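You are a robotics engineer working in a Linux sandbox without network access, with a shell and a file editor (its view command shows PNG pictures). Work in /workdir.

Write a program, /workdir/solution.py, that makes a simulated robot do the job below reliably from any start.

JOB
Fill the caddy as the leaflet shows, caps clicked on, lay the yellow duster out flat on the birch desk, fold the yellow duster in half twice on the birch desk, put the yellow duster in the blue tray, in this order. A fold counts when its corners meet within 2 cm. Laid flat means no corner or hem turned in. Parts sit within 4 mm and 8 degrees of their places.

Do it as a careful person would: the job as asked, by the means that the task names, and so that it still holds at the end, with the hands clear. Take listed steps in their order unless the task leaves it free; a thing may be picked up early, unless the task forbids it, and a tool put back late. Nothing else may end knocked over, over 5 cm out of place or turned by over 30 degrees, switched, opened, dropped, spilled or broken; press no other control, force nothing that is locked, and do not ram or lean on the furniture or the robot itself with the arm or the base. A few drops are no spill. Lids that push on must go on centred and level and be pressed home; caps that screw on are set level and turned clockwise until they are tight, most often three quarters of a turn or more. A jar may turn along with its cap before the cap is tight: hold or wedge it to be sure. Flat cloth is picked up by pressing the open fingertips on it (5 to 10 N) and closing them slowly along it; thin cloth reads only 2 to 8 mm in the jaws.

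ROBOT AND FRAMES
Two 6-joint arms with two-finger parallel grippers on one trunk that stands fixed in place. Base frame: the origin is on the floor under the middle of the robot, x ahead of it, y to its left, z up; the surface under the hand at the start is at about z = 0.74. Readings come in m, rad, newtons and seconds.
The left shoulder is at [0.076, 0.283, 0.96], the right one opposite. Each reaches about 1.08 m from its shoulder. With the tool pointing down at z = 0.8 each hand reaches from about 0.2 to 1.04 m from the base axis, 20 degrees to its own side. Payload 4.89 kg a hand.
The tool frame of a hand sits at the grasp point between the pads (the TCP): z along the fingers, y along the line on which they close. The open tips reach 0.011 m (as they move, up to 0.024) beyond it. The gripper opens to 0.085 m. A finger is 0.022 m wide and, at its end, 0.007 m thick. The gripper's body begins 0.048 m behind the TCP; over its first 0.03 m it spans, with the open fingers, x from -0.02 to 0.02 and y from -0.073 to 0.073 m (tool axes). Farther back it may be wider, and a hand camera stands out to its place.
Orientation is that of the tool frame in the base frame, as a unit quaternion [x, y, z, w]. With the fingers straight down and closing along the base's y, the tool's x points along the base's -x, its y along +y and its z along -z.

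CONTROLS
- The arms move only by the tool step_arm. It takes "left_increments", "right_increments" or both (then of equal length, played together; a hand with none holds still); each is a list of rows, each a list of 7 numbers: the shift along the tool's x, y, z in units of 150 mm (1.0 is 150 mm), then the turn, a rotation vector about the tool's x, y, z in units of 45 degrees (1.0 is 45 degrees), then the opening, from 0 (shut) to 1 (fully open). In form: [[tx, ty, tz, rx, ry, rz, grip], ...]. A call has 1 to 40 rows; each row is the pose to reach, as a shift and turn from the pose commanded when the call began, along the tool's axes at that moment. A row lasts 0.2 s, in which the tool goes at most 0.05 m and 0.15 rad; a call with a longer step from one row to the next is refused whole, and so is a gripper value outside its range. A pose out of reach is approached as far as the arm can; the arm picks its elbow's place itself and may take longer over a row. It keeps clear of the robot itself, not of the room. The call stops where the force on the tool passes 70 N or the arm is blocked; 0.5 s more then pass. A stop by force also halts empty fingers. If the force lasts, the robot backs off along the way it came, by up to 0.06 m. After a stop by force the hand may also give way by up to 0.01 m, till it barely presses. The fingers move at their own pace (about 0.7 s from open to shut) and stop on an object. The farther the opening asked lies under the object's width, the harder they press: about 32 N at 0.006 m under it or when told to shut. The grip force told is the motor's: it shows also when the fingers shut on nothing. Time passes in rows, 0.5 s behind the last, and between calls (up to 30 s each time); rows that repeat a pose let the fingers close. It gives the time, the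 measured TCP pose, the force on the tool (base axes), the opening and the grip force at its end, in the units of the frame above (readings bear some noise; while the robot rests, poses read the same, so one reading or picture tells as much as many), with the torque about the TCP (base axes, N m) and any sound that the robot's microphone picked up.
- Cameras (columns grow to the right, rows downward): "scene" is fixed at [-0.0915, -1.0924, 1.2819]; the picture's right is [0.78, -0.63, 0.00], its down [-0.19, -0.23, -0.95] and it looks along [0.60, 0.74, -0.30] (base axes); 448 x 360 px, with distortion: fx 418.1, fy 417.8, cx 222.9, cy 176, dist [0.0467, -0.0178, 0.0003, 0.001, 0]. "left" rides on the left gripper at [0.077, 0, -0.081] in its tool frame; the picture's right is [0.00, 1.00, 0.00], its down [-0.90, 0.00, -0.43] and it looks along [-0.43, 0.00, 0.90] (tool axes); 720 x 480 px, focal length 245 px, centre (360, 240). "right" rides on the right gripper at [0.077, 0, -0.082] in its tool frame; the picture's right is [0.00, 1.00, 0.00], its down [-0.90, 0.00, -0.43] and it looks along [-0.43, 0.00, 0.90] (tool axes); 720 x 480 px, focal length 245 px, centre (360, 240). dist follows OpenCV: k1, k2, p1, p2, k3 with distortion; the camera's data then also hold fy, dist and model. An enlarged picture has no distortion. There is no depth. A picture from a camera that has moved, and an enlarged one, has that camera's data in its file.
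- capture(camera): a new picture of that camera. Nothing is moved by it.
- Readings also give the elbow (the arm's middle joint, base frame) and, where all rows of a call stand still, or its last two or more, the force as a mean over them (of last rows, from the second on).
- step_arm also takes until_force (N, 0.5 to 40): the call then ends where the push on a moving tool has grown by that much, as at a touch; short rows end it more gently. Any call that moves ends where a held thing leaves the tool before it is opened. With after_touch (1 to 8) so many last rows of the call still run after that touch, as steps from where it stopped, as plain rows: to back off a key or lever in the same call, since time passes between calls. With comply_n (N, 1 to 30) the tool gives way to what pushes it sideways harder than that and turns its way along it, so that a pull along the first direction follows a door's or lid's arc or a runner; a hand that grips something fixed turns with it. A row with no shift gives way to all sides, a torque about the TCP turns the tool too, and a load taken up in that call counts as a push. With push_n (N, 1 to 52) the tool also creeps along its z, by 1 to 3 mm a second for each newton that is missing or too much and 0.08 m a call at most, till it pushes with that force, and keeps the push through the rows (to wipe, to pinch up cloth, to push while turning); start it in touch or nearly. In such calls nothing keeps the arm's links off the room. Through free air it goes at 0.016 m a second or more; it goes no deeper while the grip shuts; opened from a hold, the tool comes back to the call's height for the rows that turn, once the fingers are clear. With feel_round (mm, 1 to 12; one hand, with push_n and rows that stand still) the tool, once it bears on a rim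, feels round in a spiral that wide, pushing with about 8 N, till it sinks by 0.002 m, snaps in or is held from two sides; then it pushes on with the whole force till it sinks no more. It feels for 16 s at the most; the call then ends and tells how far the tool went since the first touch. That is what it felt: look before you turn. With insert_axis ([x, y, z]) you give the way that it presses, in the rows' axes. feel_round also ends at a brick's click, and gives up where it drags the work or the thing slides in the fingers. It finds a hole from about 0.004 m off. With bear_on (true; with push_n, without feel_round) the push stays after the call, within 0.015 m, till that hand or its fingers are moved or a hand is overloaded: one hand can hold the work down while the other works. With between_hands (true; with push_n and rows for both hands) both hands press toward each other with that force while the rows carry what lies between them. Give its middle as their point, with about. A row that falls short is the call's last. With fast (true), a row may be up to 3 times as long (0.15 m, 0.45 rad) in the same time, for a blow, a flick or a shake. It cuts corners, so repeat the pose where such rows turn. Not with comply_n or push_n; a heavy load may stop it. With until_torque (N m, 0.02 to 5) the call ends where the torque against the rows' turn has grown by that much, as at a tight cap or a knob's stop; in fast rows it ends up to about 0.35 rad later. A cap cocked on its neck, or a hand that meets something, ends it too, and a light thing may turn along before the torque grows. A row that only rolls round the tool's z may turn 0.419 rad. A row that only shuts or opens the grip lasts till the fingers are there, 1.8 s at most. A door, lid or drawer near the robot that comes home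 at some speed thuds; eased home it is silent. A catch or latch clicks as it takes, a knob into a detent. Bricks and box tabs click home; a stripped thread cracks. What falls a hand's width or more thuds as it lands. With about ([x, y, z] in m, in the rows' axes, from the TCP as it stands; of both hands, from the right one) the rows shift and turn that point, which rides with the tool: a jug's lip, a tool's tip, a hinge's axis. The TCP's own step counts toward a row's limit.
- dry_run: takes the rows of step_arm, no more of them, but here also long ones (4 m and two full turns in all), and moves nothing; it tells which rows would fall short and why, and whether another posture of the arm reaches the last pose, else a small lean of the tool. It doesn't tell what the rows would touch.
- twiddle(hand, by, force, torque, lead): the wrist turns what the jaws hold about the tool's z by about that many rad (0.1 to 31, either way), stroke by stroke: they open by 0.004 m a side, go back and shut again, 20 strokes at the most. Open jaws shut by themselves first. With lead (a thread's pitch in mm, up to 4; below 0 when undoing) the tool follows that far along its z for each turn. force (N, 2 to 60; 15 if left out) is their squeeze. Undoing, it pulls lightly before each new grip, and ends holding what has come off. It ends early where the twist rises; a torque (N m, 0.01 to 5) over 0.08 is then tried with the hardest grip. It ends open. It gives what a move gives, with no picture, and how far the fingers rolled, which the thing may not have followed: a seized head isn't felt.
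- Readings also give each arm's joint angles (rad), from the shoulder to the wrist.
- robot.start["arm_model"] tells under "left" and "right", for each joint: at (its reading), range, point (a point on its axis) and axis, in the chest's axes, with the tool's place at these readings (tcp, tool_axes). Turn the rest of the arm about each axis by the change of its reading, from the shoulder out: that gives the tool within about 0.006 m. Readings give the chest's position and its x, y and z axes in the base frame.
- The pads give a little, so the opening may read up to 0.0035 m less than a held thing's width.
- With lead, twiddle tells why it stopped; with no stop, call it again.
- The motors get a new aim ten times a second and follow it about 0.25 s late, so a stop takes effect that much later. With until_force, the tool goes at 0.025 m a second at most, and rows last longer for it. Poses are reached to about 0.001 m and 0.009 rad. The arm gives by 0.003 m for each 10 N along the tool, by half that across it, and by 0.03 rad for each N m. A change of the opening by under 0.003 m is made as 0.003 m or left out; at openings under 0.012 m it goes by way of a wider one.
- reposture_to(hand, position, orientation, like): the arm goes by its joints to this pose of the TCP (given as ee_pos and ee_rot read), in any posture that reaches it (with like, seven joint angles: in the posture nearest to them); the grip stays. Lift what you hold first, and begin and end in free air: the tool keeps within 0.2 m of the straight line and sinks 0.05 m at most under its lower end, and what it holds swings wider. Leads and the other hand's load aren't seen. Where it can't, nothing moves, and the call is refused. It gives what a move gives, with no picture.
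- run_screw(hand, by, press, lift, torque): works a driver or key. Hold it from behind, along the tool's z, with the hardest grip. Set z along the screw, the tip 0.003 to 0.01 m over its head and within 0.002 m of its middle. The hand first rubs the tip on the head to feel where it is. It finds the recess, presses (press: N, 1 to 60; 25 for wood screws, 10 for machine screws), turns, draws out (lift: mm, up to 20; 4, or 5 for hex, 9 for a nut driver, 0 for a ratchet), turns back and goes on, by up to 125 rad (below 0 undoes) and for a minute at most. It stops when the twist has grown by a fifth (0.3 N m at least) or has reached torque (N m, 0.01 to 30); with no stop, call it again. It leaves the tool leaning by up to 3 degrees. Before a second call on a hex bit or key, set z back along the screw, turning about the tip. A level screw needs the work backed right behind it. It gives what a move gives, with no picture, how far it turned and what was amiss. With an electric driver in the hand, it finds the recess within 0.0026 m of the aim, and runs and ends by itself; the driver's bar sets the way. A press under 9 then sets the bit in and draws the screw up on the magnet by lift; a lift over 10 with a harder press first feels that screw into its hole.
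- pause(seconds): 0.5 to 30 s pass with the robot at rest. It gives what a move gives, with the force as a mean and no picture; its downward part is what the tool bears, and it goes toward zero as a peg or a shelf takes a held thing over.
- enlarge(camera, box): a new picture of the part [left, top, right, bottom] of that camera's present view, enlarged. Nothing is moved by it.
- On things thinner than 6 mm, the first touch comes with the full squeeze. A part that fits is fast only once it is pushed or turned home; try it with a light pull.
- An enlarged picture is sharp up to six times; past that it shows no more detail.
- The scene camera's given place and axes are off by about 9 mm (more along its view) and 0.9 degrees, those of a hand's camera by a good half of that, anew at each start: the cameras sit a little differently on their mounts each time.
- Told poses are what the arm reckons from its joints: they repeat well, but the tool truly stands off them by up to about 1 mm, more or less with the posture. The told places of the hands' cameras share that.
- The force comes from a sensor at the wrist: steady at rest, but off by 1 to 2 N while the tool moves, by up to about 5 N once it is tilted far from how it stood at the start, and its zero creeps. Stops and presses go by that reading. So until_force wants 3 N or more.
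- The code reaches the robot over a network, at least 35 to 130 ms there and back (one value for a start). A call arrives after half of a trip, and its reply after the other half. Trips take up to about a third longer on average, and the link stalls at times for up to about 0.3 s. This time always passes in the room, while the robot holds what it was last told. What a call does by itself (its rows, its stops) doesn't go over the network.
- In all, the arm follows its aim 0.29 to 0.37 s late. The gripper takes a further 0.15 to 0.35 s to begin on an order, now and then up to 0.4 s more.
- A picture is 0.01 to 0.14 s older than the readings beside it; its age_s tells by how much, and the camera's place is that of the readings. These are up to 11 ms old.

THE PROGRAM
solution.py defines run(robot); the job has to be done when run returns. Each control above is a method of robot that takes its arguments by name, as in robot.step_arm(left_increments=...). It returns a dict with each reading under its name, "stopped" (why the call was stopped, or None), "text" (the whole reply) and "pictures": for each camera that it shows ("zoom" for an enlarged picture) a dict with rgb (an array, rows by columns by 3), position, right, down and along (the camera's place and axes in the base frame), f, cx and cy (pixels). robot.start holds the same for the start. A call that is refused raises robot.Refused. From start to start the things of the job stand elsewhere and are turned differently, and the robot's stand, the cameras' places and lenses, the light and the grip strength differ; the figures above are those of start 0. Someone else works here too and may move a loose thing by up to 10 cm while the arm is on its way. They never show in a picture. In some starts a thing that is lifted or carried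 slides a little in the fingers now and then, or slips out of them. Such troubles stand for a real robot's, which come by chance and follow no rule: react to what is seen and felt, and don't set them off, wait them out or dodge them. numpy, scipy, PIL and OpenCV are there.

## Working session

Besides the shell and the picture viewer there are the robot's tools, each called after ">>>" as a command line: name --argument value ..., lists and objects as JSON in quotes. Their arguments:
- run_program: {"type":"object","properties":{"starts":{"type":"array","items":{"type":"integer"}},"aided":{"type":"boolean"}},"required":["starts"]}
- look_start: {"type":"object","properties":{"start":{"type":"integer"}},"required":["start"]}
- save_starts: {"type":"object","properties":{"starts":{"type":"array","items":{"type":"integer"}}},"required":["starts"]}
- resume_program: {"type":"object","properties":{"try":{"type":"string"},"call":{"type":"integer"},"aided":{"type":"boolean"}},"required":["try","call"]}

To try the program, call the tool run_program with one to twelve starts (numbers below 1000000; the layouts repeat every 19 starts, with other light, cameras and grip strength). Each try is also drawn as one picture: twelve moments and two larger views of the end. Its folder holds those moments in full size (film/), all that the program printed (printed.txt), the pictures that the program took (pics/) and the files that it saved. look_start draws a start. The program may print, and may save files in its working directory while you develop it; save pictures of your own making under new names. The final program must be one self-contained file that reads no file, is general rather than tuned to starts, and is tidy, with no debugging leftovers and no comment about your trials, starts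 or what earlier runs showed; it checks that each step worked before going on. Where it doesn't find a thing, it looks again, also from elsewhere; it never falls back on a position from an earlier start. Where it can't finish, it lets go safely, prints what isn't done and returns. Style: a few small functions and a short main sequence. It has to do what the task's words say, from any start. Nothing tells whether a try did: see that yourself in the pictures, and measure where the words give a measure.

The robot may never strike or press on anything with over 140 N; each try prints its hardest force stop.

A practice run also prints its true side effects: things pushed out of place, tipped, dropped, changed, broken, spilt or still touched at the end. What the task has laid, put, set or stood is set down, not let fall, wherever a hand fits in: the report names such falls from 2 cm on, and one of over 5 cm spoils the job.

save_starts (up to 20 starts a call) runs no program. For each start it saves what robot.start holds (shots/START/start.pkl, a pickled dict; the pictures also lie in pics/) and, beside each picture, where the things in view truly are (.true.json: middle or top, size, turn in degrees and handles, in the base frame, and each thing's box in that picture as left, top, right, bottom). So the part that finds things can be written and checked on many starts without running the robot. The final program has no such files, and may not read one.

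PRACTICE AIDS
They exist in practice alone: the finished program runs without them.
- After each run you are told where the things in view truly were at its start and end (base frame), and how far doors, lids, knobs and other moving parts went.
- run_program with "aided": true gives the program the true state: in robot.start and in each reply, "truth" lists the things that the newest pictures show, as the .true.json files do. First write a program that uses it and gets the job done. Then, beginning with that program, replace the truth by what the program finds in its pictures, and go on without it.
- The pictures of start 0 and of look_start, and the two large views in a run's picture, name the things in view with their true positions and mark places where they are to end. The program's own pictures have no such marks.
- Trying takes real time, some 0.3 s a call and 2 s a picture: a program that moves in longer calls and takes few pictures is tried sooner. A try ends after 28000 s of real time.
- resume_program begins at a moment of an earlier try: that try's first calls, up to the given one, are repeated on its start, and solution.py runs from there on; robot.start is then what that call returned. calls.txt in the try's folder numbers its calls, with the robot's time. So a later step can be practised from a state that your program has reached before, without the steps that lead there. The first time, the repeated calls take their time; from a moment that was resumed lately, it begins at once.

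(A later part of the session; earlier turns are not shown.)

```bash
cd /workdir; grep -E "^(LOOK|sheet|  pair|RUMPLED|WIPED|EDGE|LEAN|STATE|Trace|.*Error)" runs/041_start19/log.txt | cut -c1-190; grep -E "STOP|out of reach" runs/041_start19/log.txt | cut -c1-260; tail -3 runs/041_start19/log.txt | cut -c1-200; grep -m1 "re=" runs/041_start19/log.txt; grep "re=" runs/041_start19/log.txt | tail -1
```

```text
LOOK 0 call 2 t 575.0 (1.0, 0.756, [[0.432, 0.321, 0.744], [0.434, -0.034, 0.743], [0.785, -0.041, 0.741], [0.762, 0.29, 0.741]])
sheet [0.3558, 0.3497, 0.3519, 0.3567] [0.004, 0.004, 0.021, 0.001] 1.014 [[0.431, -0.036], [0.787, -0.037], [0.781, 0.313], [0.43, 0.32]]
WIPED left [0.781, 0.313, 0.74]
LOOK 1 call 10 t 592.8 (0.99, 0.755, [[0.46, 0.344, 0.744], [0.463, -0.011, 0.743], [0.816, -0.012, 0.741], [0.791, 0.321, 0.741]])
sheet [0.3539, 0.3489, 0.3504, 0.3548] [0.004, 0.003, 0.016, 0.0] 1.008 [[0.461, -0.013], [0.815, -0.009], [0.808, 0.34], [0.457, 0.341]]
  pair 0 flip
LOOK 2 call 12 t 594.0 (0.99, 0.755, [[0.46, 0.344, 0.744], [0.463, -0.011, 0.743], [0.816, -0.012, 0.741], [0.791, 0.321, 0.741]])
sheet [0.3537, 0.3488, 0.3507, 0.3548] [0.004, 0.002, 0.017, 0.001] 1.008 [[0.462, -0.013], [0.815, -0.009], [0.808, 0.34], [0.457, 0.342]]
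EDGE [0.084, 0.079] 0.039 0.004 0.012
LOOK 3 call 20 t 610.1 (0.99, 0.753, [[0.381, 0.305, 0.737], [0.381, -0.047, 0.739], [0.735, -0.053, 0.741], [0.715, 0.283, 0.741]])
sheet [0.3563, 0.3495, 0.3487, 0.3528] [0.005, 0.002, 0.016, 0.001] 1.007 [[0.38, -0.051], [0.736, -0.049], [0.732, 0.3], [0.383, 0.302]]
EDGE [0.005, 0.003] 0.0 0.0 0.005
LEAN left 0.75
LEAN right 1.05
STATE under [[385, 302, 20], [384, -46, 14], [735, -53, 1], [715, 283, 1]] 499 [(0.0704, 0.1), (0.07, 0.1)]
STATE gripped [[383, 304, 16], [383, -48, 14], [734, -51, 1], [712, 285, 1]] 499 [(0.002, 32.3), (0.0017, 27.7)]
STATE laid [[769, 298, 65], [777, -47, 55], [438, -53, 3], [504, 271, 1]] 486 [(0.002, 31.6), (0.0017, 28.0)]
LOOK 7 call 33 t 646.4 (0.95, 0.756, [[0.788, 0.31, 0.741], [0.792, -0.042, 0.741], [0.439, -0.054, 0.743], [0.504, 0.271, 0.741]])
sheet [0.3687, 0.3542, 0.3141, 0.3551] [0.015, 0.007, 0.002, 0.014] 0.975 [[0.425, -0.053], [0.794, -0.043], [0.783, 0.311], [0.469, 0.299]]
  pair 2.76 hem [0.753, 0.279] [0.752, -0.002]
LOOK 8 call 45 t 676.2 (0.96, 0.76, [[0.817, 0.324, 0.741], [0.742, 0.039, 0.741], [0.465, -0.039, 0.743], [0.48, 0.303, 0.758]])
sheet [0.3408, 0.348, 0.3558, 0.3584] [0.003, 0.046, 0.004, 0.011] 0.987 [[0.465, -0.042], [0.805, -0.025], [0.816, 0.323], [0.46, 0.316]]
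  pair 2.32 part [0.494, -0.009] [0.503, 0.278]
LOOK 9 call 61 t 713.5 (0.9, 0.764, [[0.738, 0.342, 0.741], [0.768, -0.006, 0.741], [0.439, -0.04, 0.741], [0.426, 0.277, 0.754]])
sheet [0.3352, 0.3578, 0.3139, 0.3463] [0.009, 0.011, 0.005, 0.01] 0.926 [[0.439, -0.049], [0.772, -0.011], [0.736, 0.345], [0.426, 0.297]]
  pair 2.58 hem [0.708, 0.307] [0.725, 0.031]
LOOK 10 call 73 t 744.5 (0.95, 0.76, [[0.808, 0.328, 0.742], [0.743, 0.043, 0.742], [0.468, -0.037, 0.741], [0.471, 0.304, 0.755]])
sheet [0.3438, 0.3455, 0.3515, 0.3552] [0.009, 0.048, 0.003, 0.009] 0.976 [[0.466, -0.044], [0.809, -0.018], [0.807, 0.327], [0.456, 0.311]]
  pair 1.7 part [0.499, -0.005] [0.501, 0.277]
LOOK 11 call 85 t 776.9 (0.95, 0.755, [[0.768, 0.317, 0.742], [0.768, -0.033, 0.741], [0.436, -0.051, 0.743], [0.434, 0.287, 0.752]])
sheet [0.335, 0.3579, 0.3444, 0.3447] [0.001, 0.012, 0.002, 0.012] 0.969 [[0.436, -0.046], [0.771, -0.039], [0.766, 0.319], [0.422, 0.298]]
WIPED right [0.771, -0.039, 0.74]
WIPED left [0.422, 0.298, 0.74]
LOOK 12 call 98 t 806.2 (0.97, 0.751, [[0.81, 0.279, 0.742], [0.803, -0.071, 0.741], [0.458, -0.075, 0.744], [0.463, 0.272, 0.751]])
sheet [0.3503, 0.354, 0.3483, 0.3472] [0.001, 0.011, 0.001, 0.005] 0.997 [[0.458, -0.071], [0.808, -0.074], [0.805, 0.28], [0.457, 0.276]]
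  pair 0 flip
LOOK 13 call 100 t 807.2 (0.97, 0.751, [[0.81, 0.279, 0.742], [0.803, -0.071, 0.741], [0.458, -0.075, 0.744], [0.463, 0.272, 0.751]])
sheet [0.3504, 0.3543, 0.3491, 0.3474] [0.002, 0.01, 0.001, 0.005] 0.999 [[0.457, -0.072], [0.808, -0.074], [0.806, 0.28], [0.457, 0.276]]
EDGE [0.083, 0.083] -0.023 0.003 0.002
LOOK 14 call 107 t 821.4 (0.97, 0.751, [[0.732, 0.299, 0.742], [0.722, -0.05, 0.741], [0.376, -0.052, 0.737], [0.379, 0.293, 0.748]])
sheet [0.3437, 0.3511, 0.3402, 0.3473] [0.002, 0.009, 0.001, 0.003] 0.976 [[0.384, -0.05], [0.727, -0.053], [0.728, 0.298], [0.388, 0.297]]
EDGE [-0.001, 0.002] -0.002 -0.002 -0.006
LEAN left 0.75
LEAN right 1.05
STATE under [[732, 299, 2], [722, -50, 1], [380, -49, 22], [383, 287, 20]] 495 [(0.0704, 0.1), (0.07, 0.1)]
STATE gripped [[732, 299, 2], [722, -50, 1], [377, -50, 16], [380, 294, 13]] 498 [(0.0017, 27.0), (0.002, 28.4)]
STATE laid [[488, 302, 1], [496, -29, 1], [768, -51, 60], [767, 290, 64]] 454 [(0.0017, 27.0), (0.0017, 27.7)]
LOOK 18 call 120 t 858.7 (0.91, 0.755, [[0.488, 0.302, 0.741], [0.495, -0.029, 0.741], [0.783, -0.056, 0.741], [0.784, 0.295, 0.741]])
sheet [0.3127, 0.3527, 0.3285, 0.3548] [0.009, 0.001, 0.005, 0.004] 0.924 [[0.467, -0.055], [0.78, -0.053], [0.782, 0.3], [0.454, 0.299]]
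  pair 3.48 hem [0.489, 0.27] [0.504, -0.022]
LOOK 19 call 136 t 897.3 (0.87, 0.765, [[0.48, 0.297, 0.743], [0.463, -0.012, 0.741], [0.743, -0.041, 0.741], [0.75, 0.311, 0.741]])
sheet [0.3044, 0.3498, 0.3176, 0.356] [0.001, 0.001, 0.004, 0.023] 0.892 [[0.438, -0.032], [0.743, -0.036], [0.748, 0.313], [0.431, 0.324]]
  pair 4.11 hem [0.715, 0.281] [0.713, -0.007]
LOOK 20 call 148 t 927.9 (0.96, 0.766, [[0.472, 0.343, 0.741], [0.494, 0.018, 0.741], [0.8, -0.028, 0.741], [0.818, 0.323, 0.741]])
sheet [0.3249, 0.3537, 0.3592, 0.3527] [0.014, 0.003, 0.005, 0.016] 0.976 [[0.476, -0.005], [0.8, -0.026], [0.815, 0.327], [0.456, 0.347]]
  pair 3.42 hem [0.781, 0.295] [0.771, 0.008]
LOOK 21 call 160 t 960.2 (0.97, 0.755, [[0.468, 0.294, 0.741], [0.507, -0.044, 0.753], [0.833, -0.033, 0.741], [0.814, 0.319, 0.741]])
sheet [0.3414, 0.3546, 0.3517, 0.3527] [0.012, 0.003, 0.007, 0.006] 0.996 [[0.493, -0.055], [0.834, -0.03], [0.814, 0.324], [0.463, 0.296]]
WIPED right [0.493, -0.055, 0.74]
WIPED left [0.814, 0.324, 0.74]
LOOK 22 call 173 t 992.0 (0.93, 0.767, [[0.417, 0.23, 0.741], [0.473, -0.085, 0.751], [0.793, -0.075, 0.741], [0.759, 0.276, 0.741]])
sheet [0.3392, 0.3513, 0.3537, 0.3262] [0.012, 0.007, 0.01, 0.005] 0.952 [[0.46, -0.091], [0.799, -0.07], [0.765, 0.279], [0.414, 0.232]]
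  pair 0 flip
LOOK 23 call 175 t 993.1 (0.93, 0.767, [[0.417, 0.23, 0.741], [0.473, -0.085, 0.751], [0.793, -0.075, 0.741], [0.759, 0.276, 0.741]])
sheet [0.339, 0.3516, 0.3547, 0.3264] [0.012, 0.006, 0.011, 0.005] 0.954 [[0.46, -0.092], [0.798, -0.071], [0.765, 0.279], [0.414, 0.232]]
EDGE [0.078, 0.039] -0.055 0.099 0.121
LOOK 24 call 183 t 1008.8 (0.95, 0.753, [[0.382, 0.284, 0.734], [0.395, -0.048, 0.752], [0.729, -0.066, 0.741], [0.729, 0.286, 0.741]])
sheet [0.3427, 0.354, 0.3476, 0.3407] [0.005, 0.004, 0.008, 0.005] 0.977 [[0.389, -0.057], [0.731, -0.065], [0.731, 0.289], [0.384, 0.284]]
EDGE [0.007, -0.001] -0.011 -0.005 0.025
LOOK 25 call 190 t 1021.9 (0.95, 0.749, [[0.384, 0.295, 0.736], [0.382, -0.036, 0.738], [0.721, -0.066, 0.741], [0.729, 0.286, 0.741]])
sheet [0.3301, 0.3513, 0.3499, 0.344] [0.002, 0.004, 0.008, 0.005] 0.964 [[0.393, -0.049], [0.723, -0.064], [0.732, 0.288], [0.383, 0.295]]
EDGE [-0.0, 0.0] -0.001 -0.034 -0.002
LEAN left 0.75
LEAN right 1.05
STATE under [[385, 294, 14], [389, -34, 18], [721, -66, 1], [729, 286, 1]] 493 [(0.07, 0.1), (0.0704, 0.1)]
STATE gripped [[385, 295, 15], [390, -36, 7], [720, -65, 1], [728, 287, 1]] 492 [(0.002, 31.9), (0.0017, 31.5)]
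STATE laid [[765, 282, 64], [756, -54, 46], [517, -62, 1], [521, 289, 1]] 429 [(0.002, 31.6), (0.0017, 31.3)]
Traceback (most recent call last):
<run_path>.Trouble: the duster couldn't be laid flat and folded

  #1 t=575.0 re=1042 l n=2 aim=[0.61, 0.06, 1.14, 0.0, 0.0, 0.0, 0.085] d=[-0.2, 1.5, 0.1] F=[-0.2, 0.1, -0.8] op=0.0853 gf=0.0  
  #199 t=1051.6 re=2288 r n=8 aim=[0.761, -0.097, 0.813, 1.046, 0.096, -2.458, 0.02] d=[0.5, -0.3, -0.5] F=[-2.1, 3.2, -0.1] op=0.0197 gf=0.0  
```

```bash
cd /workdir && ls && ls src old tools runs | head -150 && wc -l src/*
```

```text
__pycache__
old
pics
runs
shots
solution.py
src
start0
tools
view
old:
cloth0.py
clothx.py
core.py
e1.py
e2.py
e3.py
e4.py
g_cloth_009.py
g_cloth_015.py
g_cloth_022.py
g_cloth_031.py
h_fold_031.py
h_fold_032.py
lib0.py
src_036
src_038
src_039
x4_026.py

runs:
002_start2
003_start2
004_start1
004_start2
004_start3
004_start4
005_start0
005_start1
005_start15
005_start16
005_start17
005_start18
005_start2
005_start3
005_start5
005_start6
005_start8
005_start9
006_start6
007_start6
008_start6
009_start0
009_start1
009_start10
009_start12
009_start16
009_start17
009_start2
009_start3
009_start4
009_start6
009_start7
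009_start8
010_start0
011_start0
012_start0
013_start0
014_start0
015_start0
015_start1
015_start10
015_start11
015_start12
015_start13
015_start16
015_start17
015_start2
015_start4
015_start7
015_start8
016_start0
016_start6
016_start7
016_start8
017_start0
017_start5
017_start7
017_start8
018_start0
018_start5
018_start7
018_start8
019_start0
020_start1
020_start10
020_start14
020_start15
020_start18
020_start2
020_start3
020_start4
020_start5
020_start6
020_start7
020_start9
021_start0
022_start0
023_start0
024_start0
025_start14
026_start14
027_start14
028_start0
029_start0
030_start14
031_start14
032_start0
032_start1
032_start10
032_start11
032_start2
032_start3
032_start4
032_start5
032_start6
032_start7
032_start8
032_start9
033_start0
034_start0
035_start0
036_start10
036_start11
036_start12
036_start13
036_start14
036_start15
036_start16
036_start17
036_start18
036_start7
036_start8
036_start9
037_start0
037_start1
037_start11
037_start12
037_start14
037_start18
037_start2
037_start3
037_start4
037_start6
037_start7
037_start8
038_start0
038_start1
038_start11
038_start12
   40 src/a_head.py
   83 src/b_view.py
  311 src/c_models.py
  125 src/d_arms.py
   69 src/dev.py
   59 src/e_survey.py
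  292 src/f_caddy.py
  413 src/g_cloth.py
  225 src/h_fold.py
   11 src/x1.py
   12 src/x2.py
   10 src/x3.py
   13 src/x4.py
   31 src/x5.py
   17 src/x6.py
   23 src/x7.py
   10 src/x8.py
   28 src/z_main.py
 1772 total
```

```bash
cd /workdir && cat src/a_head.py src/dev.py src/g_cloth.py
```

```text
"""Fill the cleaning caddy, then lay the duster flat, fold it twice and put it in the tray."""
from dataclasses import dataclass
from itertools import product

import cv2
import numpy as np
from scipy import ndimage
from scipy.optimize import least_squares
from scipy.spatial.transform import Rotation

DESK = 0.74
UP = np.array([0.0, 0.0, 1.0])
X, Y, Z, YAW, GAP = 0, 1, 2, 5, 6
RANDOM = np.random.default_rng(0)


class Trouble(Exception):
    """A step that could not be done."""


def norm(v):
    return np.linalg.norm(v, axis=-1)


def unit(v):
    return v / (norm(v)[..., None] + 1e-12)


def heading(v):
    return np.arctan2(v[1], v[0])


def towards(angle):
    return np.array([np.cos(angle), np.sin(angle), 0.0])


def wrap(angle):
    return (angle + np.pi) % (2 * np.pi) - np.pi


import time, pickle, builtins
LOG = open('log.txt', 'w'); TRUTH = []; T0 = time.time(); CALLS = [0]; SEEN = [-1]
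def log(*a): builtins.print(' '.join(map(str, a)).replace('np.float64', '').replace('np.float32', ''), file=LOG, flush=True)
def r3(v, k=3): return np.round(np.asarray(v, float), k).tolist()
def note(arms, hand, n, q, m):
    r = arms.now; TRUTH[:] = r.get('truth', TRUTH)
    extra = [l[:100] for l in r['text'].split('\n') if not l.startswith(('t:', 'left_', 'right_', 'chest', 'left joints', 'right joints', 'stopped in'))]
    log(f"  #{CALLS[0]} t={r['t']} re={time.time()-T0:.0f} {hand[0]} n={n} aim={r3(q)} d={r3((m-q)[:3]*1000,1)} F={r[hand+'_contact_force']} op={r[hand+'_opening']} gf={r[hand+'_grasp_force']}", extra or '', ('STOP ' + r['stopped'][:70]) if r['stopped'] else '')
def true(name):
    for t in TRUTH:
        if t['name'] == name and 'centre' in t: return t
class Counted:
    def __init__(s, robot): s.r = robot; s.start = robot.start; s.Refused = robot.Refused; TRUTH[:] = robot.start.get('truth', [])
    def __getattr__(s, k):
        def f(**kw):
            CALLS[0] += 1; return getattr(s.r, k)(**kw)
        return f
def snap(view, tag, marks=(), lines=()):
    im = np.clip(view.rgb[:, :, ::-1], 0, 255).astype(np.uint8).copy(); d = true('yellow duster')
    if d and 'own_corners' in d:
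        for i, c in enumerate(d['own_corners']):
            u = view.project(np.array(c)).astype(int); cv2.circle(im, tuple(u), 4, (0, 0, 255), 1); cv2.putText(im, str(i), tuple(u + 6), 0, 0.5, (0, 0, 255), 1)
    for a, b in lines: cv2.line(im, tuple(view.project(a).astype(int)), tuple(view.project(b).astype(int)), (255, 0, 0), 2)
    for p in marks: cv2.circle(im, tuple(view.project(p).astype(int)), 0, (0, 255, 255), -1)
    cv2.imwrite(f'{tag}.jpg', im)


def gaps(tag):
    d = true('yellow duster')
    if d:
        c = np.array(d['own_corners']); log('GAPS', tag, [int(1000 * np.linalg.norm(c[i] - c[j])) for i, j in ((0, 1), (1, 2), (2, 3), (3, 0), (0, 2), (1, 3))], d['lies_open'], d['top_z'], d['own_corners'])


NAMES = {'mister bottle': 'mister bottle', 'swab tube': 'swab tube', 'brush': 'dusting brush', 'air blower': 'air blower', 'mister cap': 'mister cap', 'tube cap': 'tube cap'}
def compare(tag, thing):
    if isinstance(thing, Caddy):
        t = true('cleaning caddy'); log('CMP', tag, 'caddy', r3(thing.middle), t and r3((thing.middle[:2] - t['centre'][:2]) * 1e3, 1), t and round(np.degrees(wrap(thing.yaw - np.radians(t['yaw']))), 1))
    else:
        t = true(NAMES[thing.solid.name]); log('CMP', tag, thing.solid.name, r3(thing.middle), t and r3(((thing.at(0.0405) if thing.solid is TUBE else thing.middle) - t['centre']) * 1e3, 1), 'tilt', round(np.degrees(thing.tilt)), t and t['tilt'])
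def picture(view, tag, things, others=()):
    im = np.clip(view.rgb[:, :, ::-1], 0, 255).astype(np.uint8).copy()
    for t in things:
        s = sighted(t, view, [o for o in [*things, *others] if o is not t], 0.001)
        if s:
            for u in view.project(s[1]): cv2.circle(im, tuple(u.astype(int)), 1, (0, 255, 255), -1)
    SEEN[0] += 1; cv2.imwrite(f'p{SEEN[0]:02d}_{tag}.jpg', im)
def keep(views, solid, bench):
    SEEN[0] += 1; pickle.dump(dict(views=[(np.clip(v.rgb, 0, 255).astype(np.uint8), v.told_eye, v.told_axes, v.f, v.centre) for v in views], mount=View.mount, birch=View.birch, solid=solid.name, truth=list(TRUTH)), open(f'v{SEEN[0]:02d}.pkl', 'wb'))

def state(arms, tag):
    v = arms.look(); SEEN[0] += 1; cv2.imwrite(f'c{SEEN[0]:02d}_{tag}.jpg', np.clip(v.rgb[:, :, ::-1], 0, 255).astype(np.uint8))
    d = true('yellow duster')
    if d:
        C = np.array(d['own_corners']); log('STATE', tag, np.round((C - [0, 0, DESK]) * 1e3).astype(int).tolist(), round(1e3 * norm(C[:, None] - C).max()), [(arms.now[h + '_opening'], arms.now[h + '_grasp_force']) for h in SIDES])


def side_look(arms, tag, at):
    r = arms.robot.capture(camera='scene'); p = r['pictures']['scene']; d = at - np.array(p['position'])
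    u = np.array([p['cx'], p['cy']]) + p['f'] * np.array([d @ p['right'], d @ p['down']]) / (d @ p['along'])
    u = np.clip(u, (70, 70), np.array(p['rgb'].shape[1::-1]) - 70)
    r = arms.robot.enlarge(camera='scene', box=[int(v) for v in (*(u - 70), *(u + 70))]); SEEN[0] += 1
    cv2.imwrite(f'c{SEEN[0]:02d}_{tag}.jpg', r['pictures']['zoom']['rgb'][:, :, ::-1])


def zoom(arms, at, corners, tag):
    v = arms.look_at(at + 0.15 * (corners.mean(0) - at), 0.1); SEEN[0] += 1
    pickle.dump((corners, true('yellow duster'), np.clip(v.rgb, 0, 255).astype(np.uint8), v.eye, v.axes, v.f, v.centre), open(f'z{SEEN[0]}_{tag}.pkl', 'wb'))


# ---------------------------------------------------------------- the duster

SIDE = 0.35
NIP, PINCH = 0.04, 0.05
PATIENCE = 1000
TOUCH = DESK + 0.026
CELL = 0.005
GRID = np.stack(np.meshgrid(np.arange(0.37, 0.95, CELL), np.arange(-0.5, 0.7, CELL), [DESK], indexing="ij"), -1)[:, :, 0]


@dataclass
class Tip:
    """A point of the duster's outline that juts out, the outline both ways from it, and how much it looks like a corner."""
    place: np.ndarray
    inward: np.ndarray
    angle: float
    ways: tuple
    corner: float

    def inset(self, gap):
        """How far in it is pinched; the wide pinch reaches past a corner that is turned in."""
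        return 0.033 if gap == NIP else 0.042 if self.corner > 0.5 else 0.052

    def grip(self, gap):
        return Grip(self.place + self.inset(gap) * self.inward, self.inward, gap)


@dataclass
class Grip:
    """Where the cloth is pinched: a nip keeps to one layer of a heap, the wider pinch creases it less."""
    place: np.ndarray
    inward: np.ndarray
    gap: float = NIP


class Lane:
    """The clear strip of desk on which the duster is worked, and what stands beside it."""

    def __init__(self, things):
        self.things, self.blocked = things, np.zeros(GRID.shape[:2], bool)
        self.middle, self.edge, self.room = np.array([0.63, 0.06, DESK]), 0.42, None

    def update(self, view):
        hidden = ndimage.binary_dilation(view.shows("yellow", GRID) > 0, iterations=3)
        self.blocked = ndimage.binary_opening(np.where(hidden, self.blocked, view.shows("birch", GRID) == 0), np.ones((5, 5)))
        self.room = ndimage.distance_transform_edt(~self.blocked) * CELL
        xs, ys = GRID[:, 0, X], GRID[0, :, Y]
        across = ndimage.distance_transform_edt(~self.blocked[(xs > 0.48) & (xs < 0.82)].any(0))
        best = np.argmax(across * (abs(ys - 0.06) < 0.13))
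        self.edge = desk_edge(view, ys[best])
        self.middle = np.array([max(self.edge + 0.205, 0.62), ys[best], DESK])
        log('lane', r3(self.middle), across[best] * CELL, round(self.edge, 4))  # dev

    def distance(self, points):
        """Whatever is neither bare desk nor duster counts as 3 cm high."""
        cells = (points[:, :2] - GRID[0, 0, :2]).T / CELL
        return np.hypot(ndimage.map_coordinates(self.room, cells, order=1), np.maximum(points[:, Z] - DESK - 0.03, 0))

    def admits(self, hand, hand_pose):
        return reaches(hand, lifted(hand_pose, 0.84)) and clearance(hand_pose, [self, *self.things]) > 0.005


def desk_edge(view, y):
    """The x at which the picture, beside the duster, turns most sharply from the floor to the lighter desk."""
    xs = np.arange(0.37, 0.48, 0.0005)
    points = np.stack(np.meshgrid(xs, y + np.linspace(-0.3, 0.3, 90), [DESK], indexing="ij"), -1)[:, :, 0]
    light = view.colours_at(points.reshape(-1, 3))[:, 0].reshape(len(xs), -1)
    bare = view.shows("yellow", points).max(0) < 1
    return xs[(ndimage.gaussian_filter1d(light, 3, axis=0, order=1) @ bare).argmax()]


def outline_of(view, colour, z):
    """The outline of the largest patch of this colour, anticlockwise, with a point every 2 mm."""
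    mask = cv2.morphologyEx(view.mask(colour).astype(np.uint8), cv2.MORPH_CLOSE, np.ones((5, 5)))
    contours = cv2.findContours(mask, cv2.RETR_EXTERNAL, cv2.CHAIN_APPROX_NONE)[0]
    if not contours:
        return None
    points = view.on_plane(max(contours, key=cv2.contourArea)[:, 0] + 0.5, z)
    points = ndimage.gaussian_filter1d(points, 1.0, axis=0, mode="wrap")[::1 if area(points) > 0 else -1]
    closed = np.vstack([points, points[:1]])
    along = np.r_[0, np.cumsum(norm(np.diff(closed, axis=0)))]
    return np.transpose([np.interp(np.arange(0, along[-1], 0.002), along, column) for column in closed.T])


def area(outline):
    return cv2.contourArea(outline[:, :2].astype(np.float32), True)


def straight_run(points):
    """How far the points go on nearly straight from the first: the index of the last of them."""
    for count in range(6, len(points) // 2):
        chord = points[count] - points[0]
        if abs(np.cross(unit(chord), points[:count] - points[0])[:, 2]).max() > 0.003 + 0.03 * norm(chord):
            break
    return int(((points[:count] - points[0]) @ unit(points[count * 2 // 3] - points[0])).argmax())


def tips_of(outline):
    ahead, behind = (unit(np.roll(outline, k, 0) - outline) for k in (-14, 14))
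    angles = np.arctan2(np.cross(ahead, behind)[:, 2], (ahead * behind).sum(1)) % (2 * np.pi)
    tips = []
    for k in np.flatnonzero((angles == ndimage.minimum_filter1d(angles, 21, mode="wrap")) & (angles < 2.6)):
        ways = np.roll(outline, -k, 0), np.roll(outline, -k - 1, 0)[::-1]
        edges = [way[:straight_run(way) + 1] for way in ways]
        first, second = (unit(edge[min(len(edge) - 1, 25)] - edge[min(len(edge) - 2, 3)]) for edge in edges)
        angle = np.arccos(first @ second)
        corner = np.exp(-((angle - np.pi / 2) / 0.2) ** 2) * min(1, min(map(len, edges)) / 30)
        tips.append(Tip(outline[k], unit(ahead[k] + behind[k]), angle, ways, corner))
    return tips


def pairs_of(tips, gap):
    """Pairs of grips with their worth: the two ends of a hem, a corner and a point along its edge, a corner and any tip."""
    for tip in tips:
        first = tip.grip(gap)
        for way, sense in zip(tip.ways, (1, -1)):
            edge = way[:straight_run(way) + 1]
            end = min(tips, key=lambda other: norm(other.place - edge[-1]))
            if norm(end.place - edge[-1]) < 0.025:
                edge = edge[:norm(edge - end.place).argmin() + 1]
            length = norm(edge[-1] - edge[0])
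            if not 0.2 < length < 0.375:
                edge = way[:np.argmax(norm(way - tip.place) > 0.24) + 1]
            along = unit(edge[-1] - edge[max(0, len(edge) - 30)])
            across = sense * np.cross(UP, along)
            if 0.31 < length < 0.375 and end.angle < 2.0:
                inward = unit(unit(across - along) + end.inward)
                second = Grip(edge[-1] + end.inset(gap) * inward, inward, gap)
                yield 2 * tip.corner + end.corner + (0.5 if length > 0.335 else -0.4), "hem", first, second
            if len(edge) > 1:
                turned_in = np.clip(min(SIDE - length, length - 0.215), 0, None) * (end.corner > 0.5)
                second = Grip(edge[-1] - (gap / 2 + turned_in) * along + (gap - 0.01) * across, across, gap)
                worth, kind = (2 * tip.corner, "part") if 0.2 < length < 0.375 else (1.5 * tip.corner - 0.4, "side")
                yield worth + length, kind, first, second
        for other in tips:
            if 0.2 < norm(other.place - tip.place) < 0.42:
                diagonal = unit(other.place - tip.place) @ tip.inward > 0.985
                yield 1.5 * tip.corner - 0.35 - 0.5 * diagonal, "any", first, other.grip(gap)


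def line_of(poses):
    """The middle of the line between the two hands, its angle from the y axis and its length."""
    between = (poses["left"] - poses["right"])[:2]
    return (poses["left"] + poses["right"])[:3] / 2, wrap(heading(between) - np.pi / 2), norm(between)


def swung(poses, middle, z, slant=0.0, width=None, lean=0.0):
    """The two hands moved as one, so that the line between them has this middle, height and slant."""
    _, old_slant, old_width = line_of(poses)
    half = (width or old_width) / 2 * towards(slant + np.pi / 2)
    return {hand: pose(np.r_[middle[:2], z] + SIDES[hand] * half, p[YAW] + slant - old_slant, p[GAP], (0, -lean))
            for hand, p in poses.items()}


def apart(poses):
    """The gap between the two hands and their cameras, seen from above."""
    left, right = ([p[:3], p[:3] + 0.065 * attitude(p).apply([1, 0, 0])] for p in poses.values())
    return min(norm((a - b)[:2]) for a in left for b in right) - 0.125


def under_forearm(hand, place, other):
    """Whether a hand at `other` would stand in the way of the arm that reaches to `place`."""
    forward, offset = unit((place - (0.06, 0.42 * SIDES[hand], 0)) * (1, 1, 0)), other - place
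    return offset @ forward < 0.08 and -SIDES[hand] * np.cross(forward, offset)[2] < 0.11 + 0.05 * (offset @ forward < -0.05)


def by_hand(*grips):
    return dict(zip(SIDES, sorted(grips, key=lambda grip: -grip.place[Y])))


def poses_at(grip):
    """The hand's poses over a grip at which the fingers close along its direction."""
    yaws = (heading(grip.inward) + np.pi / 2) % np.pi + np.pi * np.arange(-2, 2)
    return [pose((*grip.place[:2], TOUCH + 0.003), yaw, grip.gap) for yaw in sorted(yaws, key=abs)]


def hands_for(lane, grips, way):
    """Poses of the two hands at their grips from which they can go the way; None if there are none."""
    places = [grip.place for grip in grips.values()]
    if under_forearm("left", *places) or under_forearm("right", *places[::-1]):
        return None
    choices = [[p for p in poses_at(grips[hand]) if lane.admits(hand, p)] for hand in SIDES]
    options = [dict(zip(SIDES, pair)) for pair in product(*choices)]
    for poses in sorted(options, key=lambda poses: -min(apart(poses), 0.06)):
        if apart(poses) > 0 and all(lane.admits(hand, step[hand]) for step in way(poses) for hand in SIDES):
            return poses


def together(arms, steps, **options):
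    return arms.move(**{hand: [step[hand] for step in steps] for hand in steps[0]}, **options)


def touch_down(arms, poses):
    """Set the fingertips on the cloth. False where something else is in the way."""
    floor = {hand: but(p, z=DESK + fingertip(p[GAP])) for hand, p in poses.items()}
    if not together(arms, [{hand: but(p, z=z) for hand, p in poses.items()} for z in (max(0.8, min(arms.aim[h][Z] for h in poses)), 0.795)]):
        return False
    together(arms, [floor], step=0.005, until_force=7)
    return all(arms.aim[hand][Z] < floor[hand][Z] + 0.024 for hand in poses)


def work_fingers(arms, shifts, gap, push):
    """Open or close the fingers slowly while their tips press on the cloth, each hand shifting by its shift."""
    start = {hand: arms.aim[hand] for hand in shifts}
    steps = []
    for part in (0, 0, *np.linspace(0, 1, 1 + round(max(abs(p[GAP] - gap) for p in start.values()) / 0.005)), 1):
        gaps = {hand: p[GAP] + (gap - p[GAP]) * part for hand, p in start.items()}
        steps.append({h: but(p, shifts[h] * part + UP * (fingertip(gaps[h]) - fingertip(p[GAP])), gap=gaps[h]) for h, p in start.items()})
    together(arms, steps, push_n=push)


def pinch(arms, poses, inwards, tries=3, push=8):
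    """Pinch up a pleat; a hand with an inward direction keeps its inner finger still. True if all hands hold."""
    together(arms, [{hand: but(p, z=0.89) for hand, p in poses.items()}])
    for attempt in range(tries):
        if not touch_down(arms, poses):
            return False
        work_fingers(arms, {hand: inwards[hand] * p[GAP] / 2 for hand, p in poses.items()}, 0.0, push)
        together(arms, [{hand: but(arms.aim[hand], 0.006 * UP) for hand in poses}])
        log('PINCH', attempt, [(h[0], arms.now[h + '_opening'], arms.now[h + '_grasp_force']) for h in poses])  # dev
        poses = {h: but(p, 0.004 * inwards[h], gap=p[GAP] + 0.01) for h, p in poses.items() if arms.now[h + "_opening"] < 0.0017}
        if not poses:
            return True
    return False


def let_go(arms):
    """Open the hands and lift them off the desk."""
    for attempt in range(3):
        low = {hand: but(p, gap=max(PINCH, p[GAP])) for hand, p in arms.aim.items() if p[Z] < 0.88 or p[GAP] < 0.01}
        if not low or together(arms, [low, {hand: lifted(p, 0.89) for hand, p in low.items()}]):
            return


def make_way(arms, hand):
    """Before the right hand works alone, the left one leaves its lookout."""
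    if hand == "right":
        arms.move(left=[pose((0.5, 0.5, 1.1))])


def look_down(arms, middle):
    let_go(arms)
    together(arms, [{"left": pose((middle[X] - 0.02, middle[Y], 1.14)), "right": pose((0.5, middle[Y] - 0.4, 1.0), gap=PINCH)}])
    return arms.look([144, 0, 576, 288])


def shove(arms, start, start_yaw, end, end_yaw, aside=None):
    """Press open fingertips on the cloth and shove and turn it over the desk.

    The left hand does it alone, or it stands `aside` from the middle, in axes that turn along, and the right one opposite.
    """
    def hands_at(part, heights):
        place, yaw = (1 - part) * start[:2] + part * end[:2], (1 - part) * start_yaw + part * end_yaw
        offset = Rotation.from_rotvec(UP * yaw).apply(aside or (0, 0, 0))
        return {hand: pose(np.r_[place, z] + SIDES[hand] * offset, yaw) for hand, z in heights.items()}

    above = hands_at(0, dict.fromkeys(SIDES if aside else ["left"], 0.89))
    if together(arms, [above]) and touch_down(arms, above):
        heights = {hand: arms.aim[hand][Z] for hand in above}
        parts = np.linspace(0, 1, 2 + int(abs(end_yaw - start_yaw) / 0.13))
        together(arms, [hands_at(part, heights) for part in (0, *parts, 1)], step=0.015, push_n=8)


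def turn_across(arms, lane, outline, first, second):
    """Shove the duster to the lane's middle and turn it till the grips lie side by side.

    Gives the turn, or None where it is too small for two hands.
    """
    angle = -wrap(2 * heading(first.place - second.place) - np.pi) / 2
    contour = outline[:, :2].astype(np.float32)
    moments = cv2.moments(contour)
    middle = np.array([moments["m10"], moments["m01"]]) / moments["m00"]
    if all(cv2.pointPolygonTest(contour, middle + out * towards((np.pi - angle) / 2)[:2], False) > 0 for out in (-0.15, 0.15)):
        shove(arms, middle, -angle / 2, lane.middle, angle / 2, (0, 0.1, 0))
        return Rotation.from_rotvec(UP * angle)


def trail_out(arms, lane, outline):
    """Lift the duster by one point and trail it over the desk, so that its lowest corner comes to lie alone."""
    grips = [Grip(tip.place + 0.028 * tip.inward, tip.inward) for tip in RANDOM.permutation(tips_of(outline))]
    options = [(hand, grip, p) for grip in grips for hand in SIDES for p in poses_at(grip) if lane.admits(hand, p)]
    grip = Grip(0.7 * outline.mean(0) + 0.3 * RANDOM.choice(outline), towards(RANDOM.uniform(0, np.pi)))
    options += [(hand, grip, p) for hand in SIDES for p in poses_at(grip) if reaches(hand, p) and clearance(p, lane.things) > 0.005]
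    if not options:
        raise Trouble("the duster lies where no hand can take it")
    hand, grip, start = options[0]
    log('  pair 0 trail', hand, r3(grip.place[:2]))  # dev
    make_way(arms, hand)
    drawn = towards(0.8 * SIDES[hand])
    if held := pinch(arms, {hand: start}, {hand: grip.inward}):
        top, end, lean = lane.middle - 0.19 * drawn, lane.middle + 0.19 * drawn, 0.6 * np.cross(drawn * (1, -1, 0), UP)
        way = (top, 1.2, lean), (top, 1.2, lean), (top, 1.14, lean), (end - 0.06 * drawn, 0.81, (0, 0)), (end, TOUCH + 0.012, (0, 0))
        arms.move(**{hand: [but(arms.aim[hand], z=0.92)] + [pose((*place[:2], z), 0.0, 0.0, lean) for place, z, lean in way]})
    return drawn if held else None


def spread(arms, lane, first, second, slack):
    """Lift the duster by a corner and a second grip, let it hang free and draw it out with the held hem leading.

    Gives the way it was drawn, or None where the hands can't take it so.
    """
    grips = by_hand(first, second)
    normal = np.cross(grips["left"].place - grips["right"].place, UP)
    homeward = not slack and (first.inward + second.inward) @ normal > 0
    drawn, lean = towards(np.pi * homeward), 0.75 * homeward

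    def way(poses):
        width = min(line_of(poses)[2], 0.32)
        middle = lane.middle + (0, np.sign((first.place - second.place)[Y]) * max(0, 0.275 - width) / 2, 0)
        return [swung(poses, middle + along * drawn, z, 0, width, lean * (z > 1)) for along, z in
                ((-0.195, 1.13), (-0.195, 1.09), (0.06, 0.82), (0.14, TOUCH + 0.024), (0.125, TOUCH + 0.002))]

    if not (poses := hands_for(lane, grips, way)):
        return None
    if not pinch(arms, poses, {hand: grip.inward for hand, grip in grips.items()}):
        return 0 * drawn
    held, top = dict(arms.aim), line_of(way(poses)[0])[0]
    middle, slant, width = line_of(held)
    width = min(width, 0.32)
    together(arms, [swung(held, middle, 0.82, slant, width)] + [
        swung(held, middle + (top - middle) * part, 0.84 + 0.29 * min(1, 1.4 * part), slant * (1 - part), width, lean * part)
        for part in (0.25, 0.5, 0.75, 1, 1, 1)])
    if slack and width < 0.31:
        together(arms, [swung(held, top, 1.13, 0, min(0.32, width + 0.1))], step=0.004, until_force=3)
        held = swung(held, top, 1.13, 0, line_of(arms.aim)[2] - 0.006)
    log('HANG', homeward, round(width, 3), round(line_of(held)[2], 3), [(arms.now[h + '_opening'], arms.now[h + '_grasp_force']) for h in SIDES])  # dev
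    together(arms, way(held)[1:-1])
    together(arms, way(held)[-1:], step=0.004, until_force=8)
    outward = {hand: -(first.gap / 2 + 0.009) * towards(heading(grip.inward) - slant) for hand, grip in grips.items()}
    work_fingers(arms, {hand: 0.012 * drawn + outward[hand] for hand in grips}, first.gap + 0.01, 5)
    return drawn


def corners_of(outline):
    """Where the sides of a four-sided outline cross: at the near right, far right, far left and near left."""
    rough = cv2.boxPoints(cv2.minAreaRect(outline[:, :2].astype(np.float32)))
    marks = np.sort([norm(outline[:, :2] - corner).argmin() for corner in rough])
    lines = []
    for start, end in zip(marks, np.r_[marks[1:], marks[0] + len(outline)]):
        side = outline[np.linspace(start, end, 41)[3:-3].astype(int) % len(outline), :2]
        normal = np.linalg.svd(side - side.mean(0))[2][1]
        lines.append(np.r_[normal, -normal @ side.mean(0)])
    crossings = np.cross(np.roll(lines, 1, 0), lines)
    corners = np.c_[crossings[:, :2] / (crossings[:, 2:] + 1e-9), np.full(4, DESK)]
    return np.roll(corners, -corners.sum(1).argmin(), 0)


def missing(outline):
    """How far the outline stays from each of its corners."""
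    return norm((outline[:, None] - corners_of(outline))[..., :2]).min(0)


def is_sheet(outline, length, width, slack):
    """Whether the outline is that of a rectangle, so long and so wide, with its corners out."""
    corners, size = corners_of(outline), 1.011 * np.array([length, width] * 2)
    sides, excess = norm(np.roll(corners, -1, 0) - corners), (area(outline) - size[0] * size[1]) / size.max()
    log('sheet', r3(sides, 4), r3(missing(outline)), round(area(outline) / length / width, 3), r3(corners[:, :2]))  # dev
    return max(*abs(sides - size), *missing(outline), abs(excess) / 1.2) < slack


def axis_of(corners):
    return unit(corners[1] - corners[0] + corners[2] - corners[3])


def see_cloth(arms, lane):
    for shift in ((0, 0, 0), (-0.1, 0.2, 0), (-0.1, -0.2, 0)):
        view = look_down(arms, lane.middle + shift)
        lane.update(view)
        outline = outline_of(view, "yellow", DESK + 0.003)
        d = true('yellow duster'); SEEN[0] += 1; snap(view, f'look{SEEN[0]}'); log('LOOK', SEEN[0], 'call', CALLS[0], 't', arms.now['t'], d and (d['lies_open'], d['top_z'], d['own_corners']))  # dev
        if outline is not None:
            pickle.dump((outline, d, np.clip(view.rgb, 0, 255).astype(np.uint8), view.eye, view.axes, view.f, view.centre), open(f'o{SEEN[0]}.pkl', 'wb'))  # dev
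            return outline
    raise Trouble("the duster wasn't found")


def open_out(arms, lane, outline, drawn, stale, may_turn=True):
    """One step toward a flat duster, by the most promising grips; the staler the work, the freer the choice."""
    tips, gap = tips_of(outline), PINCH if area(outline) > 0.7 * SIDE ** 2 else NIP
    log('  tips', stale, [(r3(t.place[:2]), round(np.degrees(t.angle)), round(t.corner, 2)) for t in tips])  # dev
    if drawn is None or not tips:
        return trail_out(arms, lane, outline)
    min(tips, key=lambda tip: tip.place @ drawn).corner += 0.4 * norm(drawn)
    pairs = sorted((pair for pair in pairs_of(tips, gap) if pair[0] > 0.3), key=lambda pair: (0.3 + 0.3 * stale) * RANDOM.random() - pair[0])
    for worth, kind, first, second in pairs:
        if may_turn and pairs[0][0] > max(2, worth + 0.5):
            may_turn = False
            if (turn := turn_across(arms, lane, outline, *pairs[0][2:])) is not None:
                log('  pair', round(pairs[0][0], 2), 'rot', r3(pairs[0][2].place[:2]), r3(pairs[0][3].place[:2]))  # dev
                return open_out(arms, lane, see_cloth(arms, lane), turn.apply(drawn), stale, False)
        if (result := spread(arms, lane, first, second, kind in ("side", "any"))) is not None:
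            log('  pair', round(worth, 2), kind, r3(first.place[:2]), r3(second.place[:2]))  # dev
            return result
    return trail_out(arms, lane, outline)


def smooth_corners(arms, lane, outline):
    """Stroke out corners that are turned up: one finger holds the cloth, the other moves off over the corner."""
    corners = corners_of(outline)
    for corner in corners[missing(outline) > 0.0065]:
        inward = unit(corners.mean(0) - corner)
        hand = "left" if inward[Y] < 0 else "right"
        if ends := [p for p in poses_at(Grip(corner + 0.045 * inward, inward, 0.08)) if lane.admits(hand, p)]:
            start = pose(ends[0][:3] + 0.033 * inward, ends[0][YAW], 0.014, 0.025 * np.cross(UP, inward))
            make_way(arms, hand)
            arms.move(**{hand: [but(start, z=0.89)]})
            if touch_down(arms, {hand: start}):
                work_fingers(arms, {hand: -0.033 * inward}, 0.08, 5)
            log('WIPED', hand, r3(corner))  # dev
            let_go(arms)
    return see_cloth(arms, lane) if missing(outline).max() > 0.0065 else outline
```

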